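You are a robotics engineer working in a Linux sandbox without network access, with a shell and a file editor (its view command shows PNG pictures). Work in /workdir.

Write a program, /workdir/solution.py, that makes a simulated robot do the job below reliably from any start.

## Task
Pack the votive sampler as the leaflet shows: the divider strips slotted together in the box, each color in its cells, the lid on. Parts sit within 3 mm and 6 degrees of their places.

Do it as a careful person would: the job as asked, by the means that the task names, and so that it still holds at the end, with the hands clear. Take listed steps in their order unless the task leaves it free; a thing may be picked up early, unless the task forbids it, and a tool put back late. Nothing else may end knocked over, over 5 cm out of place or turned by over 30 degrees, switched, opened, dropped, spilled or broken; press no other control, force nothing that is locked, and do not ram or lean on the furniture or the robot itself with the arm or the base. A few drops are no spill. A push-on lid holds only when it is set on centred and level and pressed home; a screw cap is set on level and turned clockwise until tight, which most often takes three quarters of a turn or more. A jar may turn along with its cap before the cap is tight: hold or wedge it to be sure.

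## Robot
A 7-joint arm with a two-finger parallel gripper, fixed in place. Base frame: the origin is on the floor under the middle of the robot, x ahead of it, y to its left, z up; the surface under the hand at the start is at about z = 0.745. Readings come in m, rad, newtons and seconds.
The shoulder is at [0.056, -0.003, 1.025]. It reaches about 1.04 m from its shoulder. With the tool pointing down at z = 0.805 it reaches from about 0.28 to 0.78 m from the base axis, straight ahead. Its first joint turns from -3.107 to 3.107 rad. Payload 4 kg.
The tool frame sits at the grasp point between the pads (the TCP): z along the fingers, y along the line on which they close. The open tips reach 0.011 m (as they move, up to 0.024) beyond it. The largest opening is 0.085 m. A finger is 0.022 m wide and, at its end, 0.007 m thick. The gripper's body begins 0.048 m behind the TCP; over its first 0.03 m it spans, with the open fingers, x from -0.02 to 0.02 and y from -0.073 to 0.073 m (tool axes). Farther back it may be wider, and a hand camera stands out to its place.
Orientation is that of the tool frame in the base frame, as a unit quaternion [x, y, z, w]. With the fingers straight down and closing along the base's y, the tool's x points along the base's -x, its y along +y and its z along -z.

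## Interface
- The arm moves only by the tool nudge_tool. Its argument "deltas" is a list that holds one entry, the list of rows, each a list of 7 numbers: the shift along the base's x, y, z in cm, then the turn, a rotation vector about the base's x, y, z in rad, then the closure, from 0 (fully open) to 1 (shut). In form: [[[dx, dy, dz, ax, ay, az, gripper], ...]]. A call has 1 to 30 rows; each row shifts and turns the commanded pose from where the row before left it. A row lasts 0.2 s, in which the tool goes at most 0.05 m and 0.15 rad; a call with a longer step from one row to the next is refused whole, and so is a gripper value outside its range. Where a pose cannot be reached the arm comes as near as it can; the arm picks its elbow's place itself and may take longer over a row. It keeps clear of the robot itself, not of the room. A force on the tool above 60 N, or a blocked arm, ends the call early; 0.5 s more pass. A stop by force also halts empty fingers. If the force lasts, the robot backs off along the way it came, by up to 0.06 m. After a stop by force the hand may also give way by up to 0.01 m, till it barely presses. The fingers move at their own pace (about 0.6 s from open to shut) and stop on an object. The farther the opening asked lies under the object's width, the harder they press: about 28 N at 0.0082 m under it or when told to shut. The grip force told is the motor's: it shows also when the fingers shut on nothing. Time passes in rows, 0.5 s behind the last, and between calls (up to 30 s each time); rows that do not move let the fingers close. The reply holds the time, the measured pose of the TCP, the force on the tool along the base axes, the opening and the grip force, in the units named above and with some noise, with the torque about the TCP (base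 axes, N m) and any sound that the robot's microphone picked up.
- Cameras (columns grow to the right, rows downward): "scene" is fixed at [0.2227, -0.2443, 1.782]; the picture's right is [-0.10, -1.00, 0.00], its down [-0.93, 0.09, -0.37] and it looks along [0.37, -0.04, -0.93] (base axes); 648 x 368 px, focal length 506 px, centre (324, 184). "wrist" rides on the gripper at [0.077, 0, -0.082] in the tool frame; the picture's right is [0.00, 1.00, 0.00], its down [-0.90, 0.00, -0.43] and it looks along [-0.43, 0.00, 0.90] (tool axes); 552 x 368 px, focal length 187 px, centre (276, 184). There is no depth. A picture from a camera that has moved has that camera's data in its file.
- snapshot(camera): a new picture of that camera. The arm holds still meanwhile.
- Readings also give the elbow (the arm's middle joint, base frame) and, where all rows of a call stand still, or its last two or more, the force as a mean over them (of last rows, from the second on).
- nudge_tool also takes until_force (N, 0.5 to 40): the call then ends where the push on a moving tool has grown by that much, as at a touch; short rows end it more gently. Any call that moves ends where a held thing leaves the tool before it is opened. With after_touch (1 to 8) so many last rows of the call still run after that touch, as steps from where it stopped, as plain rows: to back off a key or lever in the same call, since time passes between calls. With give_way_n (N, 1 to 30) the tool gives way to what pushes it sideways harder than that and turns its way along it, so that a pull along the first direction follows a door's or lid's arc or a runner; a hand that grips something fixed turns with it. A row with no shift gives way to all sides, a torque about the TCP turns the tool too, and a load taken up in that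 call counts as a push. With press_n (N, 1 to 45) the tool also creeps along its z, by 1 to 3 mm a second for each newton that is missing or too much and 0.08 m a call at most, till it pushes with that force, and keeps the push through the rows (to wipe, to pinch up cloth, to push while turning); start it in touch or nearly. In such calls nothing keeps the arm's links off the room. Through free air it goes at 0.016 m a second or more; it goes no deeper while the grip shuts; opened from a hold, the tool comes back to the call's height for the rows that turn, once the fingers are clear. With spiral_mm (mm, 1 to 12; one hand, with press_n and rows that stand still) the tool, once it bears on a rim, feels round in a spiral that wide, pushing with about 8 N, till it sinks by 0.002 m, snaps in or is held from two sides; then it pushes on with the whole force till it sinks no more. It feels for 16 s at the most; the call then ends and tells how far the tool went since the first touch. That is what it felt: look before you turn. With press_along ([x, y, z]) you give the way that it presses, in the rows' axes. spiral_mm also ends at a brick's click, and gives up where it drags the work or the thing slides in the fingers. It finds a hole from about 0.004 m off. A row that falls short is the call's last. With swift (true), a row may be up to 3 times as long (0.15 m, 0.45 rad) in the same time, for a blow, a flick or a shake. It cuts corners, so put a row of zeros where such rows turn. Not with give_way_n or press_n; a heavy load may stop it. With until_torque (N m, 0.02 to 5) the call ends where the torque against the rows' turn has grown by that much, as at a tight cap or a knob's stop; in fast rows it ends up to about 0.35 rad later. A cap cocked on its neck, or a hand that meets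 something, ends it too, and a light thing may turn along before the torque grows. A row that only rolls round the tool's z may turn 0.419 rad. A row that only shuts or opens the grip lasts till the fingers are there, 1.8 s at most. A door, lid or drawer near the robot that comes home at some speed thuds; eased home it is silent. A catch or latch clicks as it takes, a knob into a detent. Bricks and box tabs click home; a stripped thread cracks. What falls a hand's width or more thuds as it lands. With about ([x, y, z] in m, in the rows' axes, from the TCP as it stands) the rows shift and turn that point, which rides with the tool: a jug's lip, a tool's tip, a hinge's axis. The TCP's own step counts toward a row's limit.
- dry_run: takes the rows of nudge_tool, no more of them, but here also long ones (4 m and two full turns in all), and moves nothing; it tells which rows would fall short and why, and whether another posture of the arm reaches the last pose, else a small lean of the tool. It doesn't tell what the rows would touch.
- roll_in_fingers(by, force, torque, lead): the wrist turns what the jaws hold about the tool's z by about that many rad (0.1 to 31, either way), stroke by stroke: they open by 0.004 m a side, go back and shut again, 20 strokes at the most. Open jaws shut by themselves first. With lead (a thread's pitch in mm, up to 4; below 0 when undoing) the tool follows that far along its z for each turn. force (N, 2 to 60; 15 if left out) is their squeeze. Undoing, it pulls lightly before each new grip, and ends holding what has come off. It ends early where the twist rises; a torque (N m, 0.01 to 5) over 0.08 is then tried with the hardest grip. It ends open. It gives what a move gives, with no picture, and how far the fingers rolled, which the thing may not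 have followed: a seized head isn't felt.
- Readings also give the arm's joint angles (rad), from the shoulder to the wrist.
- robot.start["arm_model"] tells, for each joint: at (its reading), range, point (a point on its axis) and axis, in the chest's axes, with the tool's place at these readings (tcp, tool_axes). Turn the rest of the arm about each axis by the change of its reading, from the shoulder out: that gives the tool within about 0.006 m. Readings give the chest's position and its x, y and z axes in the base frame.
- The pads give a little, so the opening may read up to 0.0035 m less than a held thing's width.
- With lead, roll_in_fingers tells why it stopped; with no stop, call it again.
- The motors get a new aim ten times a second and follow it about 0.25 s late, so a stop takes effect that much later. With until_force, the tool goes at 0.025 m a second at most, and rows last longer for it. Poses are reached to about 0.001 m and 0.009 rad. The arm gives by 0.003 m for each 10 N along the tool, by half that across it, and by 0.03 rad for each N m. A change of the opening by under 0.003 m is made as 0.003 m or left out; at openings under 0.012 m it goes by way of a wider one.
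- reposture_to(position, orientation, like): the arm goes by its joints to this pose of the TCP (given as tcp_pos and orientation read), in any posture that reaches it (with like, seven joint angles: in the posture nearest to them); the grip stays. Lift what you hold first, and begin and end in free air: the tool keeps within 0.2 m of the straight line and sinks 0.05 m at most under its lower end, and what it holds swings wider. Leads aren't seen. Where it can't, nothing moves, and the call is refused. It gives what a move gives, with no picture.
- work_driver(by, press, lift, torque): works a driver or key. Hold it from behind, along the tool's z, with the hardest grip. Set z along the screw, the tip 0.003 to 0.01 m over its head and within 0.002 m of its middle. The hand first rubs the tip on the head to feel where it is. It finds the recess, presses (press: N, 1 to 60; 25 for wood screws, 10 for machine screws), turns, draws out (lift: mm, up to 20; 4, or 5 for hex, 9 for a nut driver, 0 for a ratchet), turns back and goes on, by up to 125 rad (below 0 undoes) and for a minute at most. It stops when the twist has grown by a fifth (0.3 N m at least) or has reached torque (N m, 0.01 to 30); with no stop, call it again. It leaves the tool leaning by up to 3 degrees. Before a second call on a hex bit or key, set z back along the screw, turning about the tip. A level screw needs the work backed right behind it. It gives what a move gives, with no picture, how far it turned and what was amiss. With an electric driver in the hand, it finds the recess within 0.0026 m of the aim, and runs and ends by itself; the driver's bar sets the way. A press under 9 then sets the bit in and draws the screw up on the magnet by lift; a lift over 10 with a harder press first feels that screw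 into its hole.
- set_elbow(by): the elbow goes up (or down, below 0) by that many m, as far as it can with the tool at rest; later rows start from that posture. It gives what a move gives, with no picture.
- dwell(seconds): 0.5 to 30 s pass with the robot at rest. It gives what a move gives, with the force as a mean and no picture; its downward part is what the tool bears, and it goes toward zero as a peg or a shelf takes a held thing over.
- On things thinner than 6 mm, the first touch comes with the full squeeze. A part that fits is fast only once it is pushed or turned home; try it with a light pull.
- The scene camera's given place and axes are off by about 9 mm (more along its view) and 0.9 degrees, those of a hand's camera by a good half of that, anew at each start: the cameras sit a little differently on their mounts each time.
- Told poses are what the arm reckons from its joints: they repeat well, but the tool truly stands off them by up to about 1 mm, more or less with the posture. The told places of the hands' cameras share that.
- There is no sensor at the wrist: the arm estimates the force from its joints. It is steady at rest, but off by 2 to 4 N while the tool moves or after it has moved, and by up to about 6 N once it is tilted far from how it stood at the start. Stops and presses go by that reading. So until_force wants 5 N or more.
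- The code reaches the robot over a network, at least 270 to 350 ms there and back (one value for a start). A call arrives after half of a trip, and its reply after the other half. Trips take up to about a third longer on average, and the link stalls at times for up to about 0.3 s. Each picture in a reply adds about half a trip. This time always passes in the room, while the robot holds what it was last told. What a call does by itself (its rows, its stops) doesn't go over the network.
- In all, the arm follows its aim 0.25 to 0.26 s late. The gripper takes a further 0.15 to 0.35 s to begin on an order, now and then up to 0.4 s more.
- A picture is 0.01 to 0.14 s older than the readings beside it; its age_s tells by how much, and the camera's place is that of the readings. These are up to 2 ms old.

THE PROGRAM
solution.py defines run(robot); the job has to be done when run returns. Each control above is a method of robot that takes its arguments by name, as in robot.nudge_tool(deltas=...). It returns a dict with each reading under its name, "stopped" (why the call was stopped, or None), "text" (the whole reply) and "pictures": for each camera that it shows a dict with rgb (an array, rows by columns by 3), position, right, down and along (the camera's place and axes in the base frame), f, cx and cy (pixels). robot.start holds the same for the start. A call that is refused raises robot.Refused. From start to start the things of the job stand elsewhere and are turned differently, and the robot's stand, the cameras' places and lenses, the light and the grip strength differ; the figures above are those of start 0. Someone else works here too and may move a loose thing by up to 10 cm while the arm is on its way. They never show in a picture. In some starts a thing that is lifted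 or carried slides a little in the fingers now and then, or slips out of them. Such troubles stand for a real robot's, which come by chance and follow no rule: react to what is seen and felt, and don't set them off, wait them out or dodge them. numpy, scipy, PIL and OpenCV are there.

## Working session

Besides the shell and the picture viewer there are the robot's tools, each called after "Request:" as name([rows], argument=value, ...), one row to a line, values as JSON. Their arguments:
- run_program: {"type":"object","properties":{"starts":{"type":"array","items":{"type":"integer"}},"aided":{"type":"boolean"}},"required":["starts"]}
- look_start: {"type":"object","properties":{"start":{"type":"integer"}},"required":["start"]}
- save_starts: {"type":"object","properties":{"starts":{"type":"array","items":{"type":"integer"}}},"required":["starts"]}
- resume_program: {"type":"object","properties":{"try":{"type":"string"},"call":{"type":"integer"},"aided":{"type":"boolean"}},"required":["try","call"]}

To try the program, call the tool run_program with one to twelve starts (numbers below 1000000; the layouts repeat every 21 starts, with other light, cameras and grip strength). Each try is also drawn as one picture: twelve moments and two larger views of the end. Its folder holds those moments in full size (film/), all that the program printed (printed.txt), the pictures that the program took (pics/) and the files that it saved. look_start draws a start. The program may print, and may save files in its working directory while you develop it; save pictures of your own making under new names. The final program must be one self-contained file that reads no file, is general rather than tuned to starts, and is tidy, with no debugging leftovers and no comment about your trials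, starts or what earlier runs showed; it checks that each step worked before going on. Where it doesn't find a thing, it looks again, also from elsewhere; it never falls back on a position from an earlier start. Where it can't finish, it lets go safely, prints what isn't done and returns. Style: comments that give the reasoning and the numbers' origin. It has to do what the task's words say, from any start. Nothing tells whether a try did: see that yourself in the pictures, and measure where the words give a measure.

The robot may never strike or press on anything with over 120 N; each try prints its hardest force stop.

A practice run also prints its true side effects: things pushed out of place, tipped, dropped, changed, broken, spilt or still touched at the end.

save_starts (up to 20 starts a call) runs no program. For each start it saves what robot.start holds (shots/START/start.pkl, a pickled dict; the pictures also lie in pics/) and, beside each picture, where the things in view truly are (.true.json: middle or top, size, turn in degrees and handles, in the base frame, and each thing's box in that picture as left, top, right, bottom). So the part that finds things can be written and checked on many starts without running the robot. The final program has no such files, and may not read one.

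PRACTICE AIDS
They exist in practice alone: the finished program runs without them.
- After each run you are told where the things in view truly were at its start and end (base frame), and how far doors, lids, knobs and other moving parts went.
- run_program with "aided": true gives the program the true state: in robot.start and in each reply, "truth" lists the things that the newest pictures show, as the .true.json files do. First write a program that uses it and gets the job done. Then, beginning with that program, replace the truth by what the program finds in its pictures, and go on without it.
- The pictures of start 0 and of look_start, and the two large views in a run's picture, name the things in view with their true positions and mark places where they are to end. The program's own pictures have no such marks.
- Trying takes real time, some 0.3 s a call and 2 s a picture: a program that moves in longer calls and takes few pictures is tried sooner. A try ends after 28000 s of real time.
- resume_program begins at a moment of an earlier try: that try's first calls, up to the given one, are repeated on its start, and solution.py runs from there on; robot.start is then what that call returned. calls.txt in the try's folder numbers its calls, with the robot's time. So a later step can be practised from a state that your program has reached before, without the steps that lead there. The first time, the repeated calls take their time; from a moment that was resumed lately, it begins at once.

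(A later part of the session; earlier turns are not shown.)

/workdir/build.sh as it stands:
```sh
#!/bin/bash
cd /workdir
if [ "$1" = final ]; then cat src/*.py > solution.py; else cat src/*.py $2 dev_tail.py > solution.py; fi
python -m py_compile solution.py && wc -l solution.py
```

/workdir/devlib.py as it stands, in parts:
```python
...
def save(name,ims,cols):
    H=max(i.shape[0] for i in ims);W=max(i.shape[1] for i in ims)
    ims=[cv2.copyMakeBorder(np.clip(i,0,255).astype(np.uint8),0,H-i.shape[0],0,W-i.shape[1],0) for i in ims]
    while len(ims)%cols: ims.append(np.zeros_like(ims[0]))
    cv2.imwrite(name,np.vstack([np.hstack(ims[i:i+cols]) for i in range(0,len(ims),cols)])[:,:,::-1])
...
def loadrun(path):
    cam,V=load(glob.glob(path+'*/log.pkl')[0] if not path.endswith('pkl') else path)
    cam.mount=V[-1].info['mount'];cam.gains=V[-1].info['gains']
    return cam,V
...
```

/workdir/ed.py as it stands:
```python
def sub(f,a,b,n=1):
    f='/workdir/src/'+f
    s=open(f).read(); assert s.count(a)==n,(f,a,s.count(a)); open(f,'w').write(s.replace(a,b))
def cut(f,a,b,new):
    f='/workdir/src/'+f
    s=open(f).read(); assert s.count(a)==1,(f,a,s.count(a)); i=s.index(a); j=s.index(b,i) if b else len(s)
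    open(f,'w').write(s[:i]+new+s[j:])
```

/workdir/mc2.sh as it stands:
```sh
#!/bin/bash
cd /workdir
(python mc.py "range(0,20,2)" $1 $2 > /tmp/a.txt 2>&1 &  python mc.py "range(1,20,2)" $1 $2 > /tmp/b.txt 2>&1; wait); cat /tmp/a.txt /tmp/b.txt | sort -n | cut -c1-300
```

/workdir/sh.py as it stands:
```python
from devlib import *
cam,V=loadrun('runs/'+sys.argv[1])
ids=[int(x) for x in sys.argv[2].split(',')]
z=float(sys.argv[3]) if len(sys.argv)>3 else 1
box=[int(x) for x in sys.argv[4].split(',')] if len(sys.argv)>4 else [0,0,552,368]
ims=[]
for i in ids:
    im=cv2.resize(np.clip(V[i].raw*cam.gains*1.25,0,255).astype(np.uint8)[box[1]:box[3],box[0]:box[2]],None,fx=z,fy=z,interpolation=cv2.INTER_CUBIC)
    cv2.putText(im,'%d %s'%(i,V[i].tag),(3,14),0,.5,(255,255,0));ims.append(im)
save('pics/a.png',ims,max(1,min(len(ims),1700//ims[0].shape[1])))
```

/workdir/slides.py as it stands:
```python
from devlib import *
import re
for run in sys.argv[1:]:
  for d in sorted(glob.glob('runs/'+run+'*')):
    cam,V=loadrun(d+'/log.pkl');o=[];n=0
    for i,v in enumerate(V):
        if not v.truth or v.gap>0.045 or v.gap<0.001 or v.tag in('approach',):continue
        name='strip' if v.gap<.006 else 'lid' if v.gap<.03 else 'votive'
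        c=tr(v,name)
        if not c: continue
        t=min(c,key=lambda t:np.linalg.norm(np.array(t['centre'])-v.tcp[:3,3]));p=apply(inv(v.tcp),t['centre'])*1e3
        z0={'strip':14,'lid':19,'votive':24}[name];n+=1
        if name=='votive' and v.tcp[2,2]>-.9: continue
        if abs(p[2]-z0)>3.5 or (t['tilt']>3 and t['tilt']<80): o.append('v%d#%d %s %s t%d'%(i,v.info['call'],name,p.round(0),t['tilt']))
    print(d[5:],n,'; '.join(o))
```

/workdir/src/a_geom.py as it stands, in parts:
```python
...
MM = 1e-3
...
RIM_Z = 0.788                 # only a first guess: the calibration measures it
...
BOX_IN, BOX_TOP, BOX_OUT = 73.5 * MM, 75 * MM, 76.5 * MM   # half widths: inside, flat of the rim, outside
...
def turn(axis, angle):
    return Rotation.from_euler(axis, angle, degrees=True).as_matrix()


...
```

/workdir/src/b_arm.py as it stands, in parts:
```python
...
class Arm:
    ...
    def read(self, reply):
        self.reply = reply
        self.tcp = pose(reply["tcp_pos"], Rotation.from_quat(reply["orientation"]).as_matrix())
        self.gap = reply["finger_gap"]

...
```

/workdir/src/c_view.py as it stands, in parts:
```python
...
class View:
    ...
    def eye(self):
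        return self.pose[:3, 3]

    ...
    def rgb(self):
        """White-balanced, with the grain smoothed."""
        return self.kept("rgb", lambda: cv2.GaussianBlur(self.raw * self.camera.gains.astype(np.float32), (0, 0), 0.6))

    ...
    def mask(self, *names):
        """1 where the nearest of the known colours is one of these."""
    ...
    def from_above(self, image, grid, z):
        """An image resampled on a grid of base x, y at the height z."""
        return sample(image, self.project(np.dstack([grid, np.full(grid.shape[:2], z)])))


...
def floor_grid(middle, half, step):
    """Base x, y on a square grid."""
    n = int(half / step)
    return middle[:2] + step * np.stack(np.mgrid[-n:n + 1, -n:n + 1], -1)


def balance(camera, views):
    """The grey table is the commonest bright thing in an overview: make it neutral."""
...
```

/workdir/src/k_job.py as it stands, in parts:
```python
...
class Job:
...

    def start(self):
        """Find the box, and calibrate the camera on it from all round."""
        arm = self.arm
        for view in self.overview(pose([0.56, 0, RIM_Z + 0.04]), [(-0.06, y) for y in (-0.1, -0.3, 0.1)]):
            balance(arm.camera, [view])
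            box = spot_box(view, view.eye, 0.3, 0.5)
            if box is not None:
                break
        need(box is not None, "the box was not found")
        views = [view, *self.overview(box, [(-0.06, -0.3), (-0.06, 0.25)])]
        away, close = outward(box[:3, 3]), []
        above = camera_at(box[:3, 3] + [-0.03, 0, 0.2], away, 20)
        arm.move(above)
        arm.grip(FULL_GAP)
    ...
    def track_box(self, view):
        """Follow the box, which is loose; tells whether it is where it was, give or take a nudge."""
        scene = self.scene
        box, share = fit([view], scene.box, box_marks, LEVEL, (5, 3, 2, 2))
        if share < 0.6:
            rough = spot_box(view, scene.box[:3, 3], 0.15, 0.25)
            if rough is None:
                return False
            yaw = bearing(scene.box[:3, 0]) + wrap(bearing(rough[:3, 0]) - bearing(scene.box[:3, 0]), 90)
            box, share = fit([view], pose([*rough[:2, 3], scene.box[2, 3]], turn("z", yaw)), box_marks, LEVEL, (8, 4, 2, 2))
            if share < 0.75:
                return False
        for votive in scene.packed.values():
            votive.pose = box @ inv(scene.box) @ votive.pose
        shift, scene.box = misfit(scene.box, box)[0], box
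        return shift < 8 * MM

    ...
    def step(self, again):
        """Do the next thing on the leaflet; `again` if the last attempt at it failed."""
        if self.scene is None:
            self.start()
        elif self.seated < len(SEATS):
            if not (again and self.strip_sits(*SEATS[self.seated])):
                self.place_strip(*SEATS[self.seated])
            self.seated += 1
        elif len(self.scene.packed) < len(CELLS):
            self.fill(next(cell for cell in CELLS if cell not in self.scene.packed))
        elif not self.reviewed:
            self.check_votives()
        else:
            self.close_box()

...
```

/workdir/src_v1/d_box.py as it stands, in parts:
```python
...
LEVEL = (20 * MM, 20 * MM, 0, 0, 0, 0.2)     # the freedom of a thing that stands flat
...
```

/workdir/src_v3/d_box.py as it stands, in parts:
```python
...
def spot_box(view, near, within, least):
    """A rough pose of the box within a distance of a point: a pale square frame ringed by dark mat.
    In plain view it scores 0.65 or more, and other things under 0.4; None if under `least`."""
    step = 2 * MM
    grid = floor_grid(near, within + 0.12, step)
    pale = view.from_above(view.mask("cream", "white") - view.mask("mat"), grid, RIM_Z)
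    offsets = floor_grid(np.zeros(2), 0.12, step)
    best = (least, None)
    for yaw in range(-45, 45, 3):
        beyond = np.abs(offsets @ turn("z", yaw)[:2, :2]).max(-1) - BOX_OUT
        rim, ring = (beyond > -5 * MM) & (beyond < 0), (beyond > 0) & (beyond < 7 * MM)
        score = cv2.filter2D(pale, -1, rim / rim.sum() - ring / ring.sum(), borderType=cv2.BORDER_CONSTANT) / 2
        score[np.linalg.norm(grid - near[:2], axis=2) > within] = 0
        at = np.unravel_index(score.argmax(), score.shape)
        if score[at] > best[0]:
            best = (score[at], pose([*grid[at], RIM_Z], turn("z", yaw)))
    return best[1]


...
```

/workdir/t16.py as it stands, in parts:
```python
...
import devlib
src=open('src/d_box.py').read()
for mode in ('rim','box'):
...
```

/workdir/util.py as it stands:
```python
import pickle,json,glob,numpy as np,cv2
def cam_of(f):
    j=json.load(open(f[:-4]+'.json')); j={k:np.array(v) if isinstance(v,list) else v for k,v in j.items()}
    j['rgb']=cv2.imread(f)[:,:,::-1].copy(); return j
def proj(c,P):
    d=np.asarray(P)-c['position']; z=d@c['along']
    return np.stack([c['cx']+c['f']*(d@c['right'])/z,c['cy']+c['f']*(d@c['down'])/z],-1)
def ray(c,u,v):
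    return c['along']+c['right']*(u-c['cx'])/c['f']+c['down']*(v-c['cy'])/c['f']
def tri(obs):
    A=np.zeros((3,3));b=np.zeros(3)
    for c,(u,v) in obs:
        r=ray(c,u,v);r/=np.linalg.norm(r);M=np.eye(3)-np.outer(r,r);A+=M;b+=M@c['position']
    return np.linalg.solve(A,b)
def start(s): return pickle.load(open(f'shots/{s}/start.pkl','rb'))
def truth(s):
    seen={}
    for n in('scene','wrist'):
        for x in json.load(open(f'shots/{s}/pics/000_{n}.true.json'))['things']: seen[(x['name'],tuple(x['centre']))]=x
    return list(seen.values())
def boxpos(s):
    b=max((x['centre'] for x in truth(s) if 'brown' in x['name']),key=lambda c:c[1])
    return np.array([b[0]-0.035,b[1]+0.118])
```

Request:
run_program(starts=[16,17,20,14,9,3], aided=true)

```text
start 16: the program ran to its end; ended at 1111 s after 631 calls; force stops 0; side effects: none; picture: runs/017_start16/film.png
truly, at the start (base frame, m): brown divider strip middle [0.665, -0.278, 0.768], turned 0.0 degrees; white divider strip middle [0.665, -0.311, 0.768], turned 0.0 degrees; brown divider strip middle [0.665, -0.344, 0.768], turned 0.0 degrees; white divider strip middle [0.665, -0.377, 0.768], turned 0.0 degrees; pink votive middle [0.552, -0.298, 0.779], turned -83.0 degrees; pink votive middle [0.754, -0.015, 0.779], turned 61.0 degrees; pink votive middle [0.638, 0.217, 0.779], turned 109.0 degrees; green votive middle [0.429, -0.104, 0.77], turned -163.0 degrees; green votive middle [0.746, -0.1, 0.779], turned 177.0 degrees; green votive middle [0.863, 0.179, 0.765], turned -99.0 degrees; purple votive middle [0.561, 0.037, 0.779], turned 124.0 degrees; purple votive middle [0.665, -0.025, 0.779], turned -90.0 degrees; purple votive middle [0.682, 0.048, 0.779], turned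 -72.0 degrees; window lid middle [0.675, -0.572, 0.794], turned 109.0 degrees
truly, at the end (base frame, m): brown divider strip middle [0.654, -0.159, 0.772], turned 90.0 degrees; white divider strip middle [0.629, -0.134, 0.772], turned 0.0 degrees; brown divider strip middle [0.604, -0.159, 0.772], turned 90.0 degrees; white divider strip middle [0.63, -0.184, 0.772], turned 0.0 degrees; pink votive middle [0.579, -0.209, 0.783], turned -97.0 degrees; pink votive middle [0.678, -0.11, 0.783], turned 24.0 degrees; pink votive middle [0.629, -0.16, 0.783], turned 44.0 degrees; green votive middle [0.63, -0.21, 0.783], turned 168.0 degrees; green votive middle [0.681, -0.161, 0.783], turned 142.0 degrees; green votive middle [0.58, -0.11, 0.783], turned 150.0 degrees; purple votive middle [0.58, -0.16, 0.783], turned 90.0 degrees; purple votive middle [0.63, -0.11, 0.783], turned -126.0 degrees; purple votive middle [0.68, -0.21, 0.783], turned -125.0 degrees; window lid middle [0.63, -0.16, 0.798], turned 180.0 degrees; sampler box middle [0.629, -0.16, 0.771], turned -90.0 degrees; sampler packing board middle [0.675, -0.16, 0.754], turned -90.0 degrees
place_strip 88 it slipped out of the fingers
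fill 418 it slipped out of the fingers
fill 451 it slipped out of the fingers
The sampler is packed.

start 17: the program ran to its end; ended at 810 s after 450 calls; force stops 0; side effects: none; picture: runs/017_start17/film.png
truly, at the start (base frame, m): brown divider strip middle [0.615, -0.278, 0.768], turned 0.0 degrees; white divider strip middle [0.615, -0.311, 0.768], turned 0.0 degrees; brown divider strip middle [0.615, -0.344, 0.768], turned 0.0 degrees; white divider strip middle [0.615, -0.377, 0.768], turned 0.0 degrees; pink votive middle [0.442, 0.088, 0.77], turned 91.0 degrees; pink votive middle [0.665, 0.035, 0.779], turned -95.0 degrees; pink votive middle [0.569, 0.138, 0.779], turned 53.0 degrees; green votive middle [0.648, 0.098, 0.779], turned -79.0 degrees; green votive middle [0.714, -0.145, 0.779], turned 2.0 degrees; green votive middle [0.701, 0.175, 0.779], turned 117.0 degrees; purple votive middle [0.344, 0.051, 0.77], turned 127.0 degrees; purple votive middle [0.615, -0.025, 0.779], turned -90.0 degrees; purple votive middle [0.729, 0.037, 0.779], turned -169.0 degrees; window lid middle [0.606, -0.559, 0.794], turned -101.0 degrees; sampler box middle [0.58, -0.16, 0.771], turned -90.0 degrees; sampler packing board middle [0.625, -0.16, 0.754], turned -90.0 degrees
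truly, at the end (base frame, m): brown divider strip middle [0.605, -0.16, 0.772], turned 90.0 degrees; white divider strip middle [0.58, -0.135, 0.772], turned 0.0 degrees; brown divider strip middle [0.555, -0.16, 0.772], turned 90.0 degrees; white divider strip middle [0.58, -0.185, 0.772], turned 0.0 degrees; pink votive middle [0.532, -0.211, 0.783], turned 35.0 degrees; pink votive middle [0.63, -0.11, 0.783], turned -153.0 degrees; pink votive middle [0.581, -0.161, 0.783], turned -7.0 degrees; green votive middle [0.531, -0.111, 0.783], turned -127.0 degrees; green votive middle [0.631, -0.161, 0.783], turned -31.0 degrees; green votive middle [0.581, -0.211, 0.783], turned 55.0 degrees; purple votive middle [0.531, -0.161, 0.783], turned -41.0 degrees; purple votive middle [0.58, -0.11, 0.783], turned -125.0 degrees; purple votive middle [0.63, -0.211, 0.783], turned 128.0 degrees; window lid middle [0.58, -0.16, 0.798], turned -90.0 degrees; sampler box middle [0.58, -0.16, 0.771], turned -90.0 degrees; sampler packing board middle [0.625, -0.16, 0.754], turned -90.0 degrees
fill 197 the votive was moved
The sampler is packed.

start 20: the program ran to its end; ended at 103 s after 55 calls; force stops 0; side effects: none; picture: runs/017_start20/film.png
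truly, at the start (base frame, m): brown divider strip middle [0.615, -0.328, 0.768], turned 0.0 degrees; white divider strip middle [0.615, -0.361, 0.768], turned 0.0 degrees; brown divider strip middle [0.615, -0.394, 0.768], turned 0.0 degrees; white divider strip middle [0.615, -0.427, 0.768], turned 0.0 degrees; pink votive middle [0.511, -0.062, 0.779], turned 1.0 degrees; pink votive middle [0.607, -0.06, 0.779], turned -131.0 degrees; pink votive middle [0.555, 0.081, 0.779], turned 91.0 degrees; green votive middle [0.629, 0.099, 0.779], turned -133.0 degrees; green votive middle [0.702, -0.055, 0.779], turned 80.0 degrees; green votive middle [0.816, 0.127, 0.765], turned -94.0 degrees; purple votive middle [0.374, 0.063, 0.77], turned 141.0 degrees; purple votive middle [0.741, -0.199, 0.779], turned 158.0 degrees; purple votive middle [0.711, 0.005, 0.779], turned 92.0 degrees; window lid middle [0.579, -0.605, 0.794], turned 36.0 degrees; sampler box middle [0.58, -0.21, 0.771], turned -90.0 degrees
truly, at the end (base frame, m): brown divider strip middle [0.615, -0.328, 0.768], turned 0.0 degrees; white divider strip middle [0.615, -0.361, 0.768], turned 0.0 degrees; brown divider strip middle [0.615, -0.394, 0.768], turned 0.0 degrees; white divider strip middle [0.615, -0.427, 0.768], turned 0.0 degrees; pink votive middle [0.511, -0.062, 0.779], turned 1.0 degrees; pink votive middle [0.607, -0.06, 0.779], turned -131.0 degrees; pink votive middle [0.555, 0.081, 0.779], turned 91.0 degrees; green votive middle [0.629, 0.099, 0.779], turned -133.0 degrees; green votive middle [0.702, -0.055, 0.779], turned 80.0 degrees; green votive middle [0.816, 0.127, 0.765], turned -94.0 degrees; purple votive middle [0.374, 0.063, 0.77], turned 141.0 degrees;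 purple votive middle [0.741, -0.199, 0.779], turned 158.0 degrees; purple votive middle [0.711, 0.005, 0.779], turned 92.0 degrees; window lid middle [0.579, -0.605, 0.794], turned 36.0 degrees
start 7 the box was not found
start 16 the box was not found
start 25 the box was not found
start 34 the box was not found
start 43 the box was not found
start 52 the box was not found
Not done, as the box was not found: 4 strips, 9 votives and the lid are not in their places.

start 14: the program ran to its end; ended at 879 s after 495 calls; force stops 0; side effects: none; picture: runs/017_start14/film.png
truly, at the start (base frame, m): brown divider strip middle [0.615, -0.228, 0.768], turned 0.0 degrees; white divider strip middle [0.615, -0.261, 0.768], turned 0.0 degrees; brown divider strip middle [0.615, -0.294, 0.768], turned 0.0 degrees; white divider strip middle [0.615, -0.327, 0.768], turned 0.0 degrees; pink votive middle [0.46, 0.066, 0.77], turned 4.0 degrees; pink votive middle [0.725, -0.058, 0.779], turned 60.0 degrees; pink votive middle [0.607, 0.148, 0.779], turned 120.0 degrees; green votive middle [0.53, 0.147, 0.779], turned 131.0 degrees; green votive middle [0.69, 0.025, 0.779], turned -90.0 degrees; green votive middle [0.818, 0.21, 0.765], turned -82.0 degrees; purple votive middle [0.613, 0.255, 0.779], turned 126.0 degrees; purple votive middle [0.622, 0.043, 0.779], turned -180.0 degrees; purple votive middle [0.69, 0.1, 0.779], turned -90.0 degrees; window lid middle [0.591, -0.485, 0.794], turned 174.0 degrees; sampler box middle [0.58, -0.11, 0.771], turned -90.0 degrees; sampler packing board middle [0.625, -0.11, 0.754], turned -90.0 degrees
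truly, at the end (base frame, m): brown divider strip middle [0.605, -0.11, 0.772], turned 90.0 degrees; white divider strip middle [0.58, -0.085, 0.772], turned 0.0 degrees; brown divider strip middle [0.555, -0.11, 0.772], turned 90.0 degrees; white divider strip middle [0.579, -0.135, 0.772], turned 0.0 degrees; pink votive middle [0.531, -0.161, 0.783], turned -53.0 degrees; pink votive middle [0.63, -0.06, 0.783], turned 25.0 degrees; pink votive middle [0.58, -0.111, 0.783], turned 59.0 degrees; green votive middle [0.58, -0.16, 0.783], turned 77.0 degrees; green votive middle [0.63, -0.111, 0.783], turned -138.0 degrees; green votive middle [0.531, -0.06, 0.783], turned -48.0 degrees; purple votive middle [0.58, -0.06, 0.783], turned 62.0 degrees; purple votive middle [0.53, -0.111, 0.783], turned 129.0 degrees; purple votive middle [0.63, -0.161, 0.783], turned -144.0 degrees; window lid middle [0.58, -0.111, 0.798], turned 180.0 degrees; sampler box middle [0.58, -0.11, 0.771], turned -90.0 degrees; sampler packing board middle [0.625, -0.11, 0.754], turned -90.0 degrees
fill 187 it slipped out of the fingers
fill 285 the votive was moved
The sampler is packed.

start 9: the program ran to its end; ended at 977 s after 566 calls; force stops 0; side effects: none; picture: runs/017_start9/film.png
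truly, at the start (base frame, m): brown divider strip middle [0.615, -0.228, 0.768], turned 0.0 degrees; white divider strip middle [0.615, -0.261, 0.768], turned 0.0 degrees; brown divider strip middle [0.615, -0.294, 0.768], turned 0.0 degrees; white divider strip middle [0.615, -0.327, 0.768], turned 0.0 degrees; pink votive middle [0.5, 0.076, 0.779], turned 23.0 degrees; pink votive middle [0.736, -0.031, 0.779], turned -39.0 degrees; pink votive middle [0.629, 0.268, 0.779], turned -45.0 degrees; green votive middle [0.434, 0.186, 0.765], turned -87.0 degrees; green votive middle [0.702, -0.164, 0.779], turned -102.0 degrees; green votive middle [0.81, 0.18, 0.765], turned 90.0 degrees; purple votive middle [0.411, -0.104, 0.77], turned -145.0 degrees; purple votive middle [0.713, 0.109, 0.779], turned 80.0 degrees; purple votive middle [0.623, 0.104, 0.779], turned 3.0 degrees; window lid middle [0.582, -0.503, 0.794], turned -5.0 degrees; sampler box middle [0.58, -0.11, 0.771], turned -90.0 degrees
truly, at the end (base frame, m): brown divider strip middle [0.604, -0.111, 0.772], turned 90.0 degrees; white divider strip middle [0.579, -0.086, 0.772], turned 0.0 degrees; brown divider strip middle [0.554, -0.111, 0.772], turned 90.0 degrees; white divider strip middle [0.579, -0.136, 0.772], turned 0.0 degrees; pink votive middle [0.53, -0.161, 0.783], turned -34.0 degrees; pink votive middle [0.629, -0.061, 0.783], turned -75.0 degrees; pink votive middle [0.58, -0.111, 0.783], turned -115.0 degrees; green votive middle [0.529, -0.061, 0.783], turned -84.0 degrees; green votive middle [0.63, -0.111, 0.783], turned -132.0 degrees; green votive middle [0.58, -0.161, 0.783], turned 73.0 degrees; purple votive middle [0.53, -0.111, 0.783], turned -174.0 degrees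; purple votive middle [0.63, -0.161, 0.783], turned 25.0 degrees; purple votive middle [0.58, -0.062, 0.783], turned -48.0 degrees; window lid middle [0.579, -0.111, 0.798], turned 0.0 degrees; sampler box middle [0.579, -0.111, 0.771], turned -90.0 degrees; sampler packing board middle [0.625, -0.11, 0.754], turned -90.0 degrees
fill 367 it slipped out of the fingers
The sampler is packed.

start 3: the program ran to its end; ended at 693 s after 394 calls; force stops 0; side effects: none; picture: runs/017_start3/film.png
truly, at the start (base frame, m): brown divider strip middle [0.665, -0.328, 0.768], turned 0.0 degrees; white divider strip middle [0.665, -0.361, 0.768], turned 0.0 degrees; brown divider strip middle [0.665, -0.394, 0.768], turned 0.0 degrees; white divider strip middle [0.665, -0.427, 0.768], turned 0.0 degrees; pink votive middle [0.43, 0.007, 0.77], turned 179.0 degrees; pink votive middle [0.656, -0.068, 0.779], turned 106.0 degrees; pink votive middle [0.499, 0.021, 0.77], turned 150.0 degrees; green votive middle [0.451, -0.231, 0.77], turned 97.0 degrees; green votive middle [0.74, -0.075, 0.779], turned -90.0 degrees; green votive middle [0.719, 0.09, 0.779], turned 87.0 degrees; purple votive middle [0.598, 0.103, 0.779], turned 33.0 degrees; purple votive middle [0.768, -0.006, 0.779], turned 91.0 degrees; purple votive middle [0.765, -0.174, 0.779], turned 74.0 degrees; window lid middle [0.663, -0.627, 0.794], turned -159.0 degrees
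truly, at the end (base frame, m): brown divider strip middle [0.654, -0.209, 0.772], turned 90.0 degrees; white divider strip middle [0.629, -0.184, 0.772], turned 0.0 degrees; brown divider strip middle [0.604, -0.21, 0.772], turned 90.0 degrees; white divider strip middle [0.63, -0.235, 0.772], turned 0.0 degrees; pink votive middle [0.581, -0.261, 0.783], turned 133.0 degrees; pink votive middle [0.68, -0.159, 0.783], turned 76.0 degrees; pink votive middle [0.63, -0.21, 0.783], turned 103.0 degrees; green votive middle [0.58, -0.16, 0.783], turned 89.0 degrees; green votive middle [0.679, -0.211, 0.783], turned -127.0 degrees; green votive middle [0.63, -0.261, 0.783], turned 36.0 degrees; purple votive middle [0.581, -0.21, 0.783], turned -21.0 degrees; purple votive middle [0.629, -0.161, 0.783], turned 53.0 degrees; purple votive middle [0.68, -0.26, 0.783], turned 43.0 degrees; window lid middle [0.63, -0.21, 0.798], turned -90.0 degrees; sampler box middle [0.63, -0.21, 0.771], turned -90.0 degrees; sampler packing board middle [0.675, -0.21, 0.754], turned -90.0 degrees
The sampler is packed.
```

```bash
cd /workdir && grep -E "spot_box" runs/017_start20/dev.log | head -4 | cut -c1-150; python sh.py 017_start20 0,1,2 1
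```

```text
  < spot_box v0 [ 0.535 -0.0996 1.1252] 0.3 = None
  < spot_box v1 [ 0.5356 -0.2991 1.1253] 0.3 = None
  < spot_box v2 [0.5357 0.1013 1.1255] 0.3 = None
  < spot_box v3 [ 0.536 -0.1003 1.1247] 0.3 = None
```

View /workdir/pics/a.png

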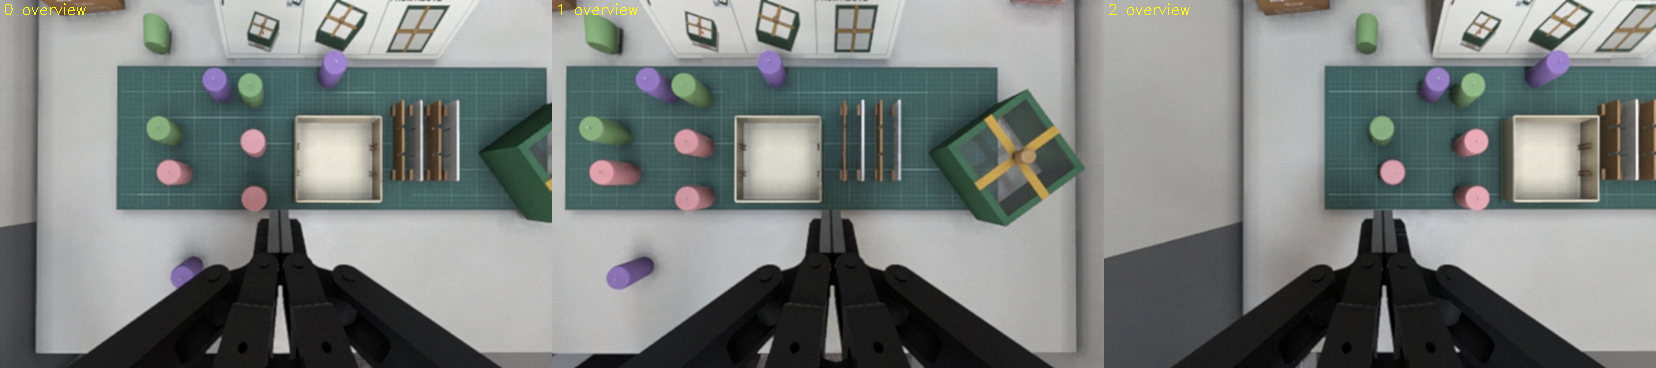

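```bash
cd /workdir && cat > t32.py <<'E'
from devlib import *
cam,V=loadrun('runs/017_start20');v=V[0];balance(cam,[v]);print(cam.gains)
v.mask('mat');lab=v.cache['labels']
pal=np.array([(255,150,180),(160,80,220),(80,220,80),(0,90,90),(0,50,0),(255,200,0),(150,90,40),(240,230,180),(255,255,255),(255,0,0)])
sl=np.s_[90:230,270:480]
save('pics/a.png',[cv2.resize(np.float32(i[sl]),None,fx=4,fy=4,interpolation=cv2.INTER_NEAREST) for i in (v.rgb*1.25,pal[lab])],2)
print(np.log((v.rgb[160,290:304]+4)/(v.rgb[160,290:304,1:2]+4))[:,::2].round(2).T)
E
python t32.py
```

```text
[1.0067 1.0135 0.9804]
[[-0.31 -0.31 -0.25 -0.1  -0.01  0.02  0.02  0.02  0.02  0.02  0.02  0.02  0.02  0.02]
 [ 0.   -0.03 -0.08 -0.11 -0.1  -0.08 -0.07 -0.06 -0.06 -0.06 -0.05 -0.05 -0.06 -0.06]]
```

View /workdir/pics/a.png

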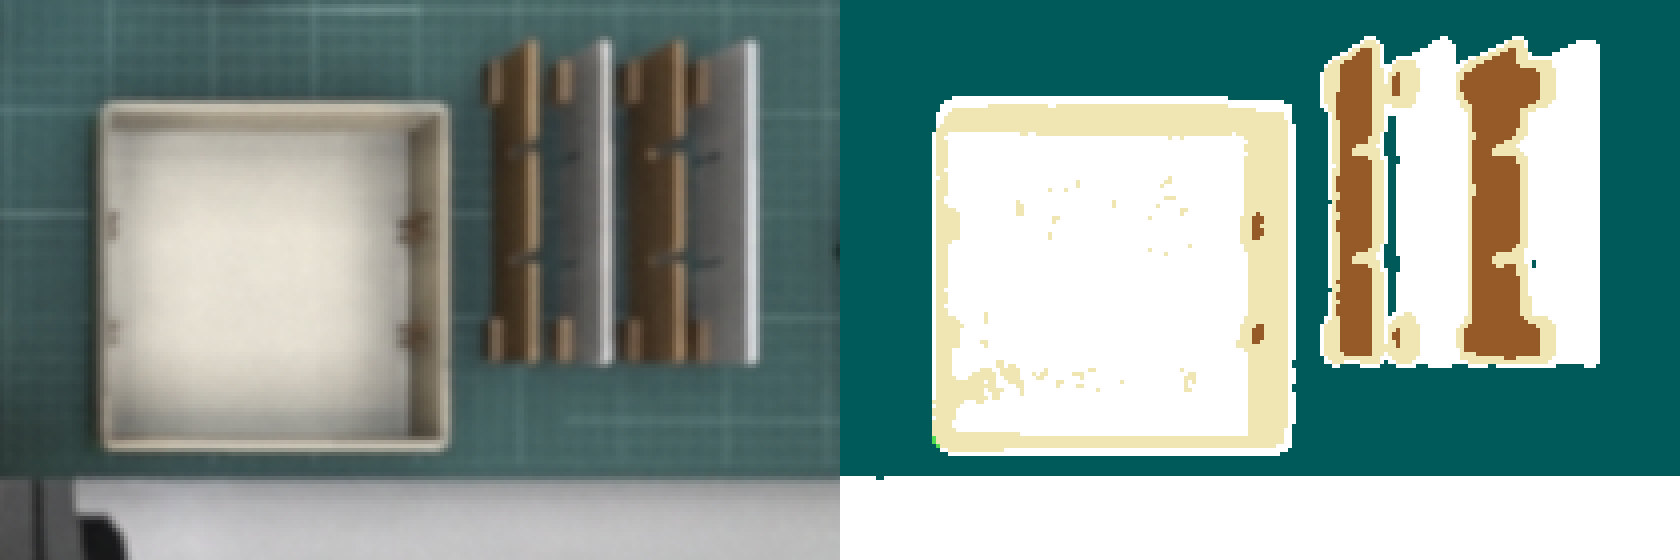

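```bash
cd /workdir && cat > t33.py <<'E'
from devlib import *
import util
def scores(view,truth,r0,r1):
    step=2*MM;grid=floor_grid(view.eye,.42,step)
    pale=view.from_above(view.mask("cream","white")-view.mask("mat"),grid,RIM_Z);offsets=floor_grid(np.zeros(2),.12,step);best=np.zeros_like(pale)
    for yaw in range(-45,45,3):
        beyond=np.abs(offsets@turn("z",yaw)[:2,:2]).max(-1)-BOX_OUT
        rim,ring=(beyond>-5*MM)&(beyond<0),(beyond>r0*MM)&(beyond<r1*MM)
        best=np.maximum(best,cv2.filter2D(pale,-1,rim/rim.sum()-ring/ring.sum(),borderType=cv2.BORDER_CONSTANT)/2)
    d=np.linalg.norm(grid-truth,axis=2);at=np.unravel_index(best.argmax(),best.shape)
    return best[d<.015].max(),best[d>.03].max(),d[at]*1e3
for run in sorted(glob.glob('runs/01[0247]_*'))[int(sys.argv[1])::2]:
    cam,V=loadrun(run+'/log.pkl');cam.mount=np.eye(4);v=V[0];balance(cam,[v]);s=int(run.split('start')[1])
    t=util.boxpos(s) if s<20 else np.array([.58,-.21])
    print(run[5:],' | '.join('%.2f %.2f %.0f'%scores(v,t,*r) for r in ((0,7),(3,10),(5,12))))
E
python t33.py 0 > /tmp/a.txt & python t33.py 1 > /tmp/b.txt; wait; cat /tmp/a.txt /tmp/b.txt
```

```text
010_start10 0.72 0.37 4 | 0.96 0.49 4 | 0.99 0.50 4
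010_start6 0.48 0.37 6 | 0.82 0.38 2 | 0.96 0.42 3
010_start8 0.55 0.35 3 | 0.76 0.46 6 | 0.88 0.50 8
012_start10 0.72 0.37 4 | 0.96 0.49 4 | 0.99 0.50 4
012_start12 0.70 0.39 5 | 0.90 0.41 5 | 0.95 0.41 8
012_start14 0.64 0.41 5 | 0.91 0.49 6 | 0.95 0.49 6
014_start12 0.76 0.44 5 | 0.94 0.43 5 | 0.96 0.41 5
014_start15 0.77 0.44 8 | 0.98 0.53 8 | 1.00 0.54 8
014_start17 0.81 0.46 6 | 0.81 0.46 6 | 0.76 0.40 6
014_start19 0.63 0.36 7 | 0.93 0.47 5 | 1.00 0.50 7
017_start16 0.86 0.45 4 | 0.98 0.52 4 | 0.98 0.50 4
017_start20 0.45 0.38 6 | 0.75 0.41 3 | 0.93 0.41 3
017_start9 0.85 0.45 4 | 0.89 0.46 4 | 0.84 0.42 4
010_start5 0.81 0.44 3 | 0.93 0.49 3 | 0.92 0.48 2
010_start7 0.72 0.39 6 | 0.97 0.45 8 | 0.95 0.43 6
010_start9 0.86 0.46 5 | 0.90 0.47 5 | 0.86 0.44 4
012_start11 0.75 0.44 6 | 0.72 0.42 6 | 0.68 0.39 6
012_start13 0.83 0.42 0 | 0.99 0.51 0 | 1.00 0.51 0
012_start9 0.86 0.46 5 | 0.90 0.47 5 | 0.86 0.44 4
014_start13 0.82 0.42 0 | 0.98 0.50 0 | 1.00 0.51 0
014_start16 0.83 0.44 4 | 0.98 0.51 4 | 0.98 0.51 4
014_start18 0.85 0.47 1 | 0.97 0.55 1 | 0.97 0.56 1
017_start14 0.66 0.41 6 | 0.92 0.48 6 | 0.95 0.49 6
017_start17 0.85 0.47 5 | 0.85 0.46 5 | 0.79 0.40 5
017_start3 0.75 0.41 3 | 0.96 0.46 3 | 0.99 0.45 3
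```

```bash
cd /workdir && python - <<'E'
from ed import *
sub('d_box.py','In plain view it scores 0.65 or more, and other things under 0.4; None if under `least`.','In plain view it scores 0.7 or more, and other things up to 0.55; None if under `least`.')
sub('d_box.py','''        rim, ring = (beyond > -5 * MM) & (beyond < 0), (beyond > 0) & (beyond < 7 * MM)
''','''        # The ring keeps off the rim, which blur widens by up to 3 mm.
        rim, ring = (beyond > -5 * MM) & (beyond < 0), (beyond > 3 * MM) & (beyond < 10 * MM)
''')
sub('k_job.py','box_marks, LEVEL, (8, 4, 2, 2))','box_marks, LEVEL, (10, 5, 2, 2))')
sub('k_job.py','''    def start(self):
        """Find the box, and calibrate the camera on it from all round."""''','''    def start(self, again):
        """Find the box, and calibrate the camera on it from all round. At a second
        attempt a doubtful find will do, as the calibration fits nothing else."""''')
sub('k_job.py','view.eye, 0.3, 0.5)','view.eye, 0.3, 0.3 if again else 0.6)')
sub('k_job.py','self.start()','self.start(again)')
E
W=130 ./at.sh 017_start16 88 14 12 | cut -c1-130; ./lg.sh 017_start16 | grep -n -E "strip|survey" | sed -n 14,40p | cut -c1-150
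```

```text
#81 12  H[597.3 -284.1 852.2|-27.8 14.7 -0.3] F [ 1.4 -0.1 -0.1] gap 85.1 0.0 J [-31, 42, -5, 85, 6, 39, -4] 
#82 1  H[597.1 -284.2 852.5|-28.0 14.8 -0.1] F [1.1 0.  0.1] gap 85.1 0.1 J [-31, 41, -5, 85, 6, 38, -4] 
#83 look v15 look_at
< fit (v15) T[664.1 -309.5 781.7|0.1 0.0 0.0] strip_marks = (T[663.2 -310.2 781.7|0.0 0.0 0.0],0.6949)
#84 2  H[597.2 -284.6 852.6|-28.1 15.1 0.1] F [ 1.  -0.1  0.1] gap 18.2 0.0 J [-31, 41, -5, 86, 5, 38, -4] 
#85 5  H[662.7 -310.3 818.5|0.1 2.9 0.3] F [ 1.4 -0.1  2.1] gap 18.2 0.0 J [-32, 62, -12, 48, 10, 69, 23] 
> take  H[663.1 -310.2 783.5|0.0 3.0 0.0] 0.003 [[ 0.5902 -0.3102 0.7537] [ 0.6006 -0.3102 0.7537] [ 0.611 -0.3102 0.7537] [ 0.621
#86 4 10 H[663.3 -310.2 784.1|-0.0 3.0 0.2] F [0.2 0.1 1.2] gap 18.2 0.1 J [-32, 64, -12, 50, 10, 65, 23] 
#87 2  H[663.2 -310.2 784.1|0.0 3.1 -0.3] F [ 0.1 -0.4  1.3] gap 2.6 27.7 J [-32, 63, -12, 50, 10, 64, 23] 
#88 2  H[664.9 -310.8 809.5|0.0 3.6 -0.5] F [2.4 0.4 2.3] gap 0.0 25.8 J [-32, 62, -12, 49, 10, 67, 23] 
! take_strip Retry('it slipped out of the fingers')
! place_strip Retry('it slipped out of the fingers')
> let_go 
#89 2  H[662.9 -310.1 804.2|-0.0 3.1 0.2] F [2.2 0.3 0.1] gap 9.9 0.0 J [-32, 62, -12, 49, 10, 67, 23] 
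#90 4  H[663.2 -310.0 843.9|-0.0 3.2 0.2] F [1.8 0.6 0.3] gap 9.9 0.0 J [-32, 60, -12, 47, 9, 72, 24] 
> survey  thorough=False
#91 2  H[662.7 -310.3 908.8|-0.0 3.2 0.2] F [ 1.3 -0.4  0.1] gap 9.9 0.1 J [-32, 57, -12, 40, 9, 80, 24] 
#92 2  H[662.7 -310.5 908.3|-0.0 3.1 0.2] F [ 1.3 -0.3  0.5] gap 0.0 26.8 J [-32, 57, -12, 40, 9, 80, 24] 
#93 5  H[567.8 -160.0 978.2|-0.0 25.0 -0.3] F [ 2.3 -1.2  0.1] gap 0.0 26.5 J [-40, 21, -23, 101, 1, 35, 19] 
43:116: < fit (v12) T[665.5 -343.6 781.7|0.0 0.0 0.0] strip_marks = (T[663.2 -343.4 781.7|-0.0 0.0 0.0],0.6897)
45:126: < take_strip = H[0.2 -0.0 1.3|-360.0 3.2 0.0]
47:134: #69 look v13 place_strip
49:136: < strip_end v13 T[604.4 -141.7 846.3|90.4 0.0 -0.1] 1 = 0.002205
52:146: > strip_sits  brown T[-25.0 0.0 -2.0|90.0 0.0 0.0]
56:157: < strip_sits = True
57:158:> place_strip  white T[0.0 25.0 -2.0|0.0 0.0 0.0]
58:159: > take_strip  T[664.1 -309.5 781.7|0.1 0.0 0.0]
61:167: < fit (v15) T[664.1 -309.5 781.7|0.1 0.0 0.0] strip_marks = (T[663.2 -310.2 781.7|0.0 0.0 0.0],0.6949)
63:177: ! take_strip Retry('it slipped out of the fingers')
64:178: ! place_strip Retry('it slipped out of the fingers')
66:183:> survey  thorough=False
70:194: < find_strips v16 T[628.1 -159.8 787.7|0.1 0.0 0.0] = ((white,T[664.0 -376.6 781.7|0.2 0.0 0.0]),(white,T[663.9 -310.7 781.7|0.2 0.0 0.0]))
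73:199: < find_strips v17 T[628.1 -159.8 787.7|0.1 0.0 0.0] = ((white,T[664.5 -310.0 781.7|-0.0 0.0 0.0]),(white,T[663.6 -375.8 781.7|0.1 0.0 0.0]))
76:206: < find_strips v18 T[628.1 -159.8 787.7|0.1 0.0 0.0] = ((white,T[664.2 -310.8 781.7|0.3 0.0 0.0]))
77:207:> strip_sits  white T[0.0 25.0 -2.0|0.0 0.0 0.0]
81:216:< strip_sits = False
82:217:> place_strip  white T[0.0 25.0 -2.0|0.0 0.0 0.0]
83:218: > take_strip  T[664.2 -310.8 781.7|0.3 0.0 0.0]
86:230: < fit (v20) T[664.2 -310.8 781.7|0.3 0.0 0.0] strip_marks = (T[662.8 -310.3 781.7|0.0 0.0 0.0],0.7119)
88:240: < take_strip = H[0.0 -0.0 1.9|-360.0 3.0 0.0]
89:247: #120 look v21 place_strip
91:249: < strip_end v21 T[646.3 -134.4 845.7|-0.1 0.0 0.0] 1 = 0.003537
94:256: #123 look v22 place_strip
95:257: < strip_end v22 T[628.7 -134.8 785.7|0.1 0.0 0.0] -1 = None
96:258: > level_strip  H[3.6 0.0 2.1|0.0 3.0 0.0]
99:277: < level_strip = H[2.7 -0.0 16.5|0.0 3.0 -0.0]
```

```bash
cd /workdir && cat > slipouts.py <<'E'
import glob,re,sys
for run in sorted(glob.glob('runs/'+sys.argv[1]+'_*')):
    try:L=open(run+'/dev.log').read().split('\n')
    except Exception:continue
    out=[];n=0;hold=None
    for l in L:
        m=re.search(r'> take +H\[.*?\] ([\d.]+)',l)
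        if m:w=float(m[1]);hold=[w,0,None,0];n+=1;continue
        m=re.search(r'#(\d+) nudge (\d+).*t=([\d.]+) H\[(.*?)\|.*gap ([\d.]+) ([\d.]+)',l)
        if m and hold:
            hold[1]+=1;g=float(m[5]);p=[float(x) for x in m[4].split()]
            if hold[1]==2:hold[2]=g;hold[3]=(p,float(m[3]))
            elif hold[1]>2:
                if g<.6*hold[2]:out.append('%s@%s(n%d c%d dz%.0f dxy%.0f dt%.1f)'%({.003:'STRIP',.042:'vot',.022:'lid'}[hold[0]],m[1],n,hold[1]-2,p[2]-hold[3][0][2],((p[0]-hold[3][0][0])**2+(p[1]-hold[3][0][1])**2)**.5,float(m[3])-hold[3][1]));hold=None
                elif g>hold[2]+3:hold=None
    print(run[5:],n,*out)
E
python slipouts.py '0[01][0-9]' | awk '$2>0'; python slides.py 017 | tail -12 | cut -c1-200
```

```text
007_start0 7
008_start0 15
008_start1 16
008_start2 14
008_start3 15
009_start4 14
009_start5 14
009_start6 16
009_start7 18
009_start8 20
009_start9 14
010_start10 2
010_start5 15
010_start6 16
010_start7 14
010_start8 14
010_start9 17 vot@299(n11 c7 dz55 dxy5 dt17.7)
012_start10 17 lid@491(n16 c3 dz90 dxy264 dt6.3)
012_start11 14
012_start12 15
012_start13 15
012_start14 16
012_start9 18
014_start12 14
014_start13 16
014_start15 14
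014_start16 17
014_start17 14 vot@419(n13 c3 dz103 dxy190 dt6.6)
014_start18 16 vot@363(n12 c4 dz36 dxy1 dt8.5)
014_start19 14
017_start14 17 vot@187(n7 c2 dz90 dxy1 dt3.9)
017_start16 21 STRIP@88(n3 c1 dz25 dxy2 dt1.3) vot@418(n15 c2 dz90 dxy0 dt3.9) vot@451(n16 c6 dz4 dxy87 dt12.5)
017_start17 14
017_start3 14
017_start9 20 vot@367(n14 c4 dz45 dxy57 dt8.1)
017_start14 17 v91#477 lid [-2.  0. 48.] t1; v92#479 lid [-2.  0. 47.] t0
017_start16 22 v21#120 strip [ 2.  1. 31.] t4; v22#123 strip [ 2.  0. 30.] t1; v23#135 strip [ 3.  1. 31.] t0; v95#503 votive [-1.  0. 11.] t89; v117#614 lid [-13.  -0.  48.] t0; v118#617 lid [-14.   
017_start17 15 v81#433 lid [-10.  -1.  48.] t2; v82#435 lid [-10.  -2.  48.] t0
017_start20 0 
017_start3 16 v16#90 strip [ 2.  1. 18.] t0; v59#321 votive [ 1. -1. 31.] t2; v60#323 votive [ 1. -1. 31.] t2; v72#379 lid [-17.   0.  48.] t0; v73#381 lid [-16.   1.  47.] t0
017_start9 20 v64#344 votive [ 0. -1.  9.] t94; v75#398 votive [ 2.  0. 12.] t89; v102#548 lid [-3.  0. 47.] t0; v103#550 lid [-3. -0. 47.] t0
```

```bash
cd /workdir && ./build.sh dev
```

```text
1637 solution.py
```

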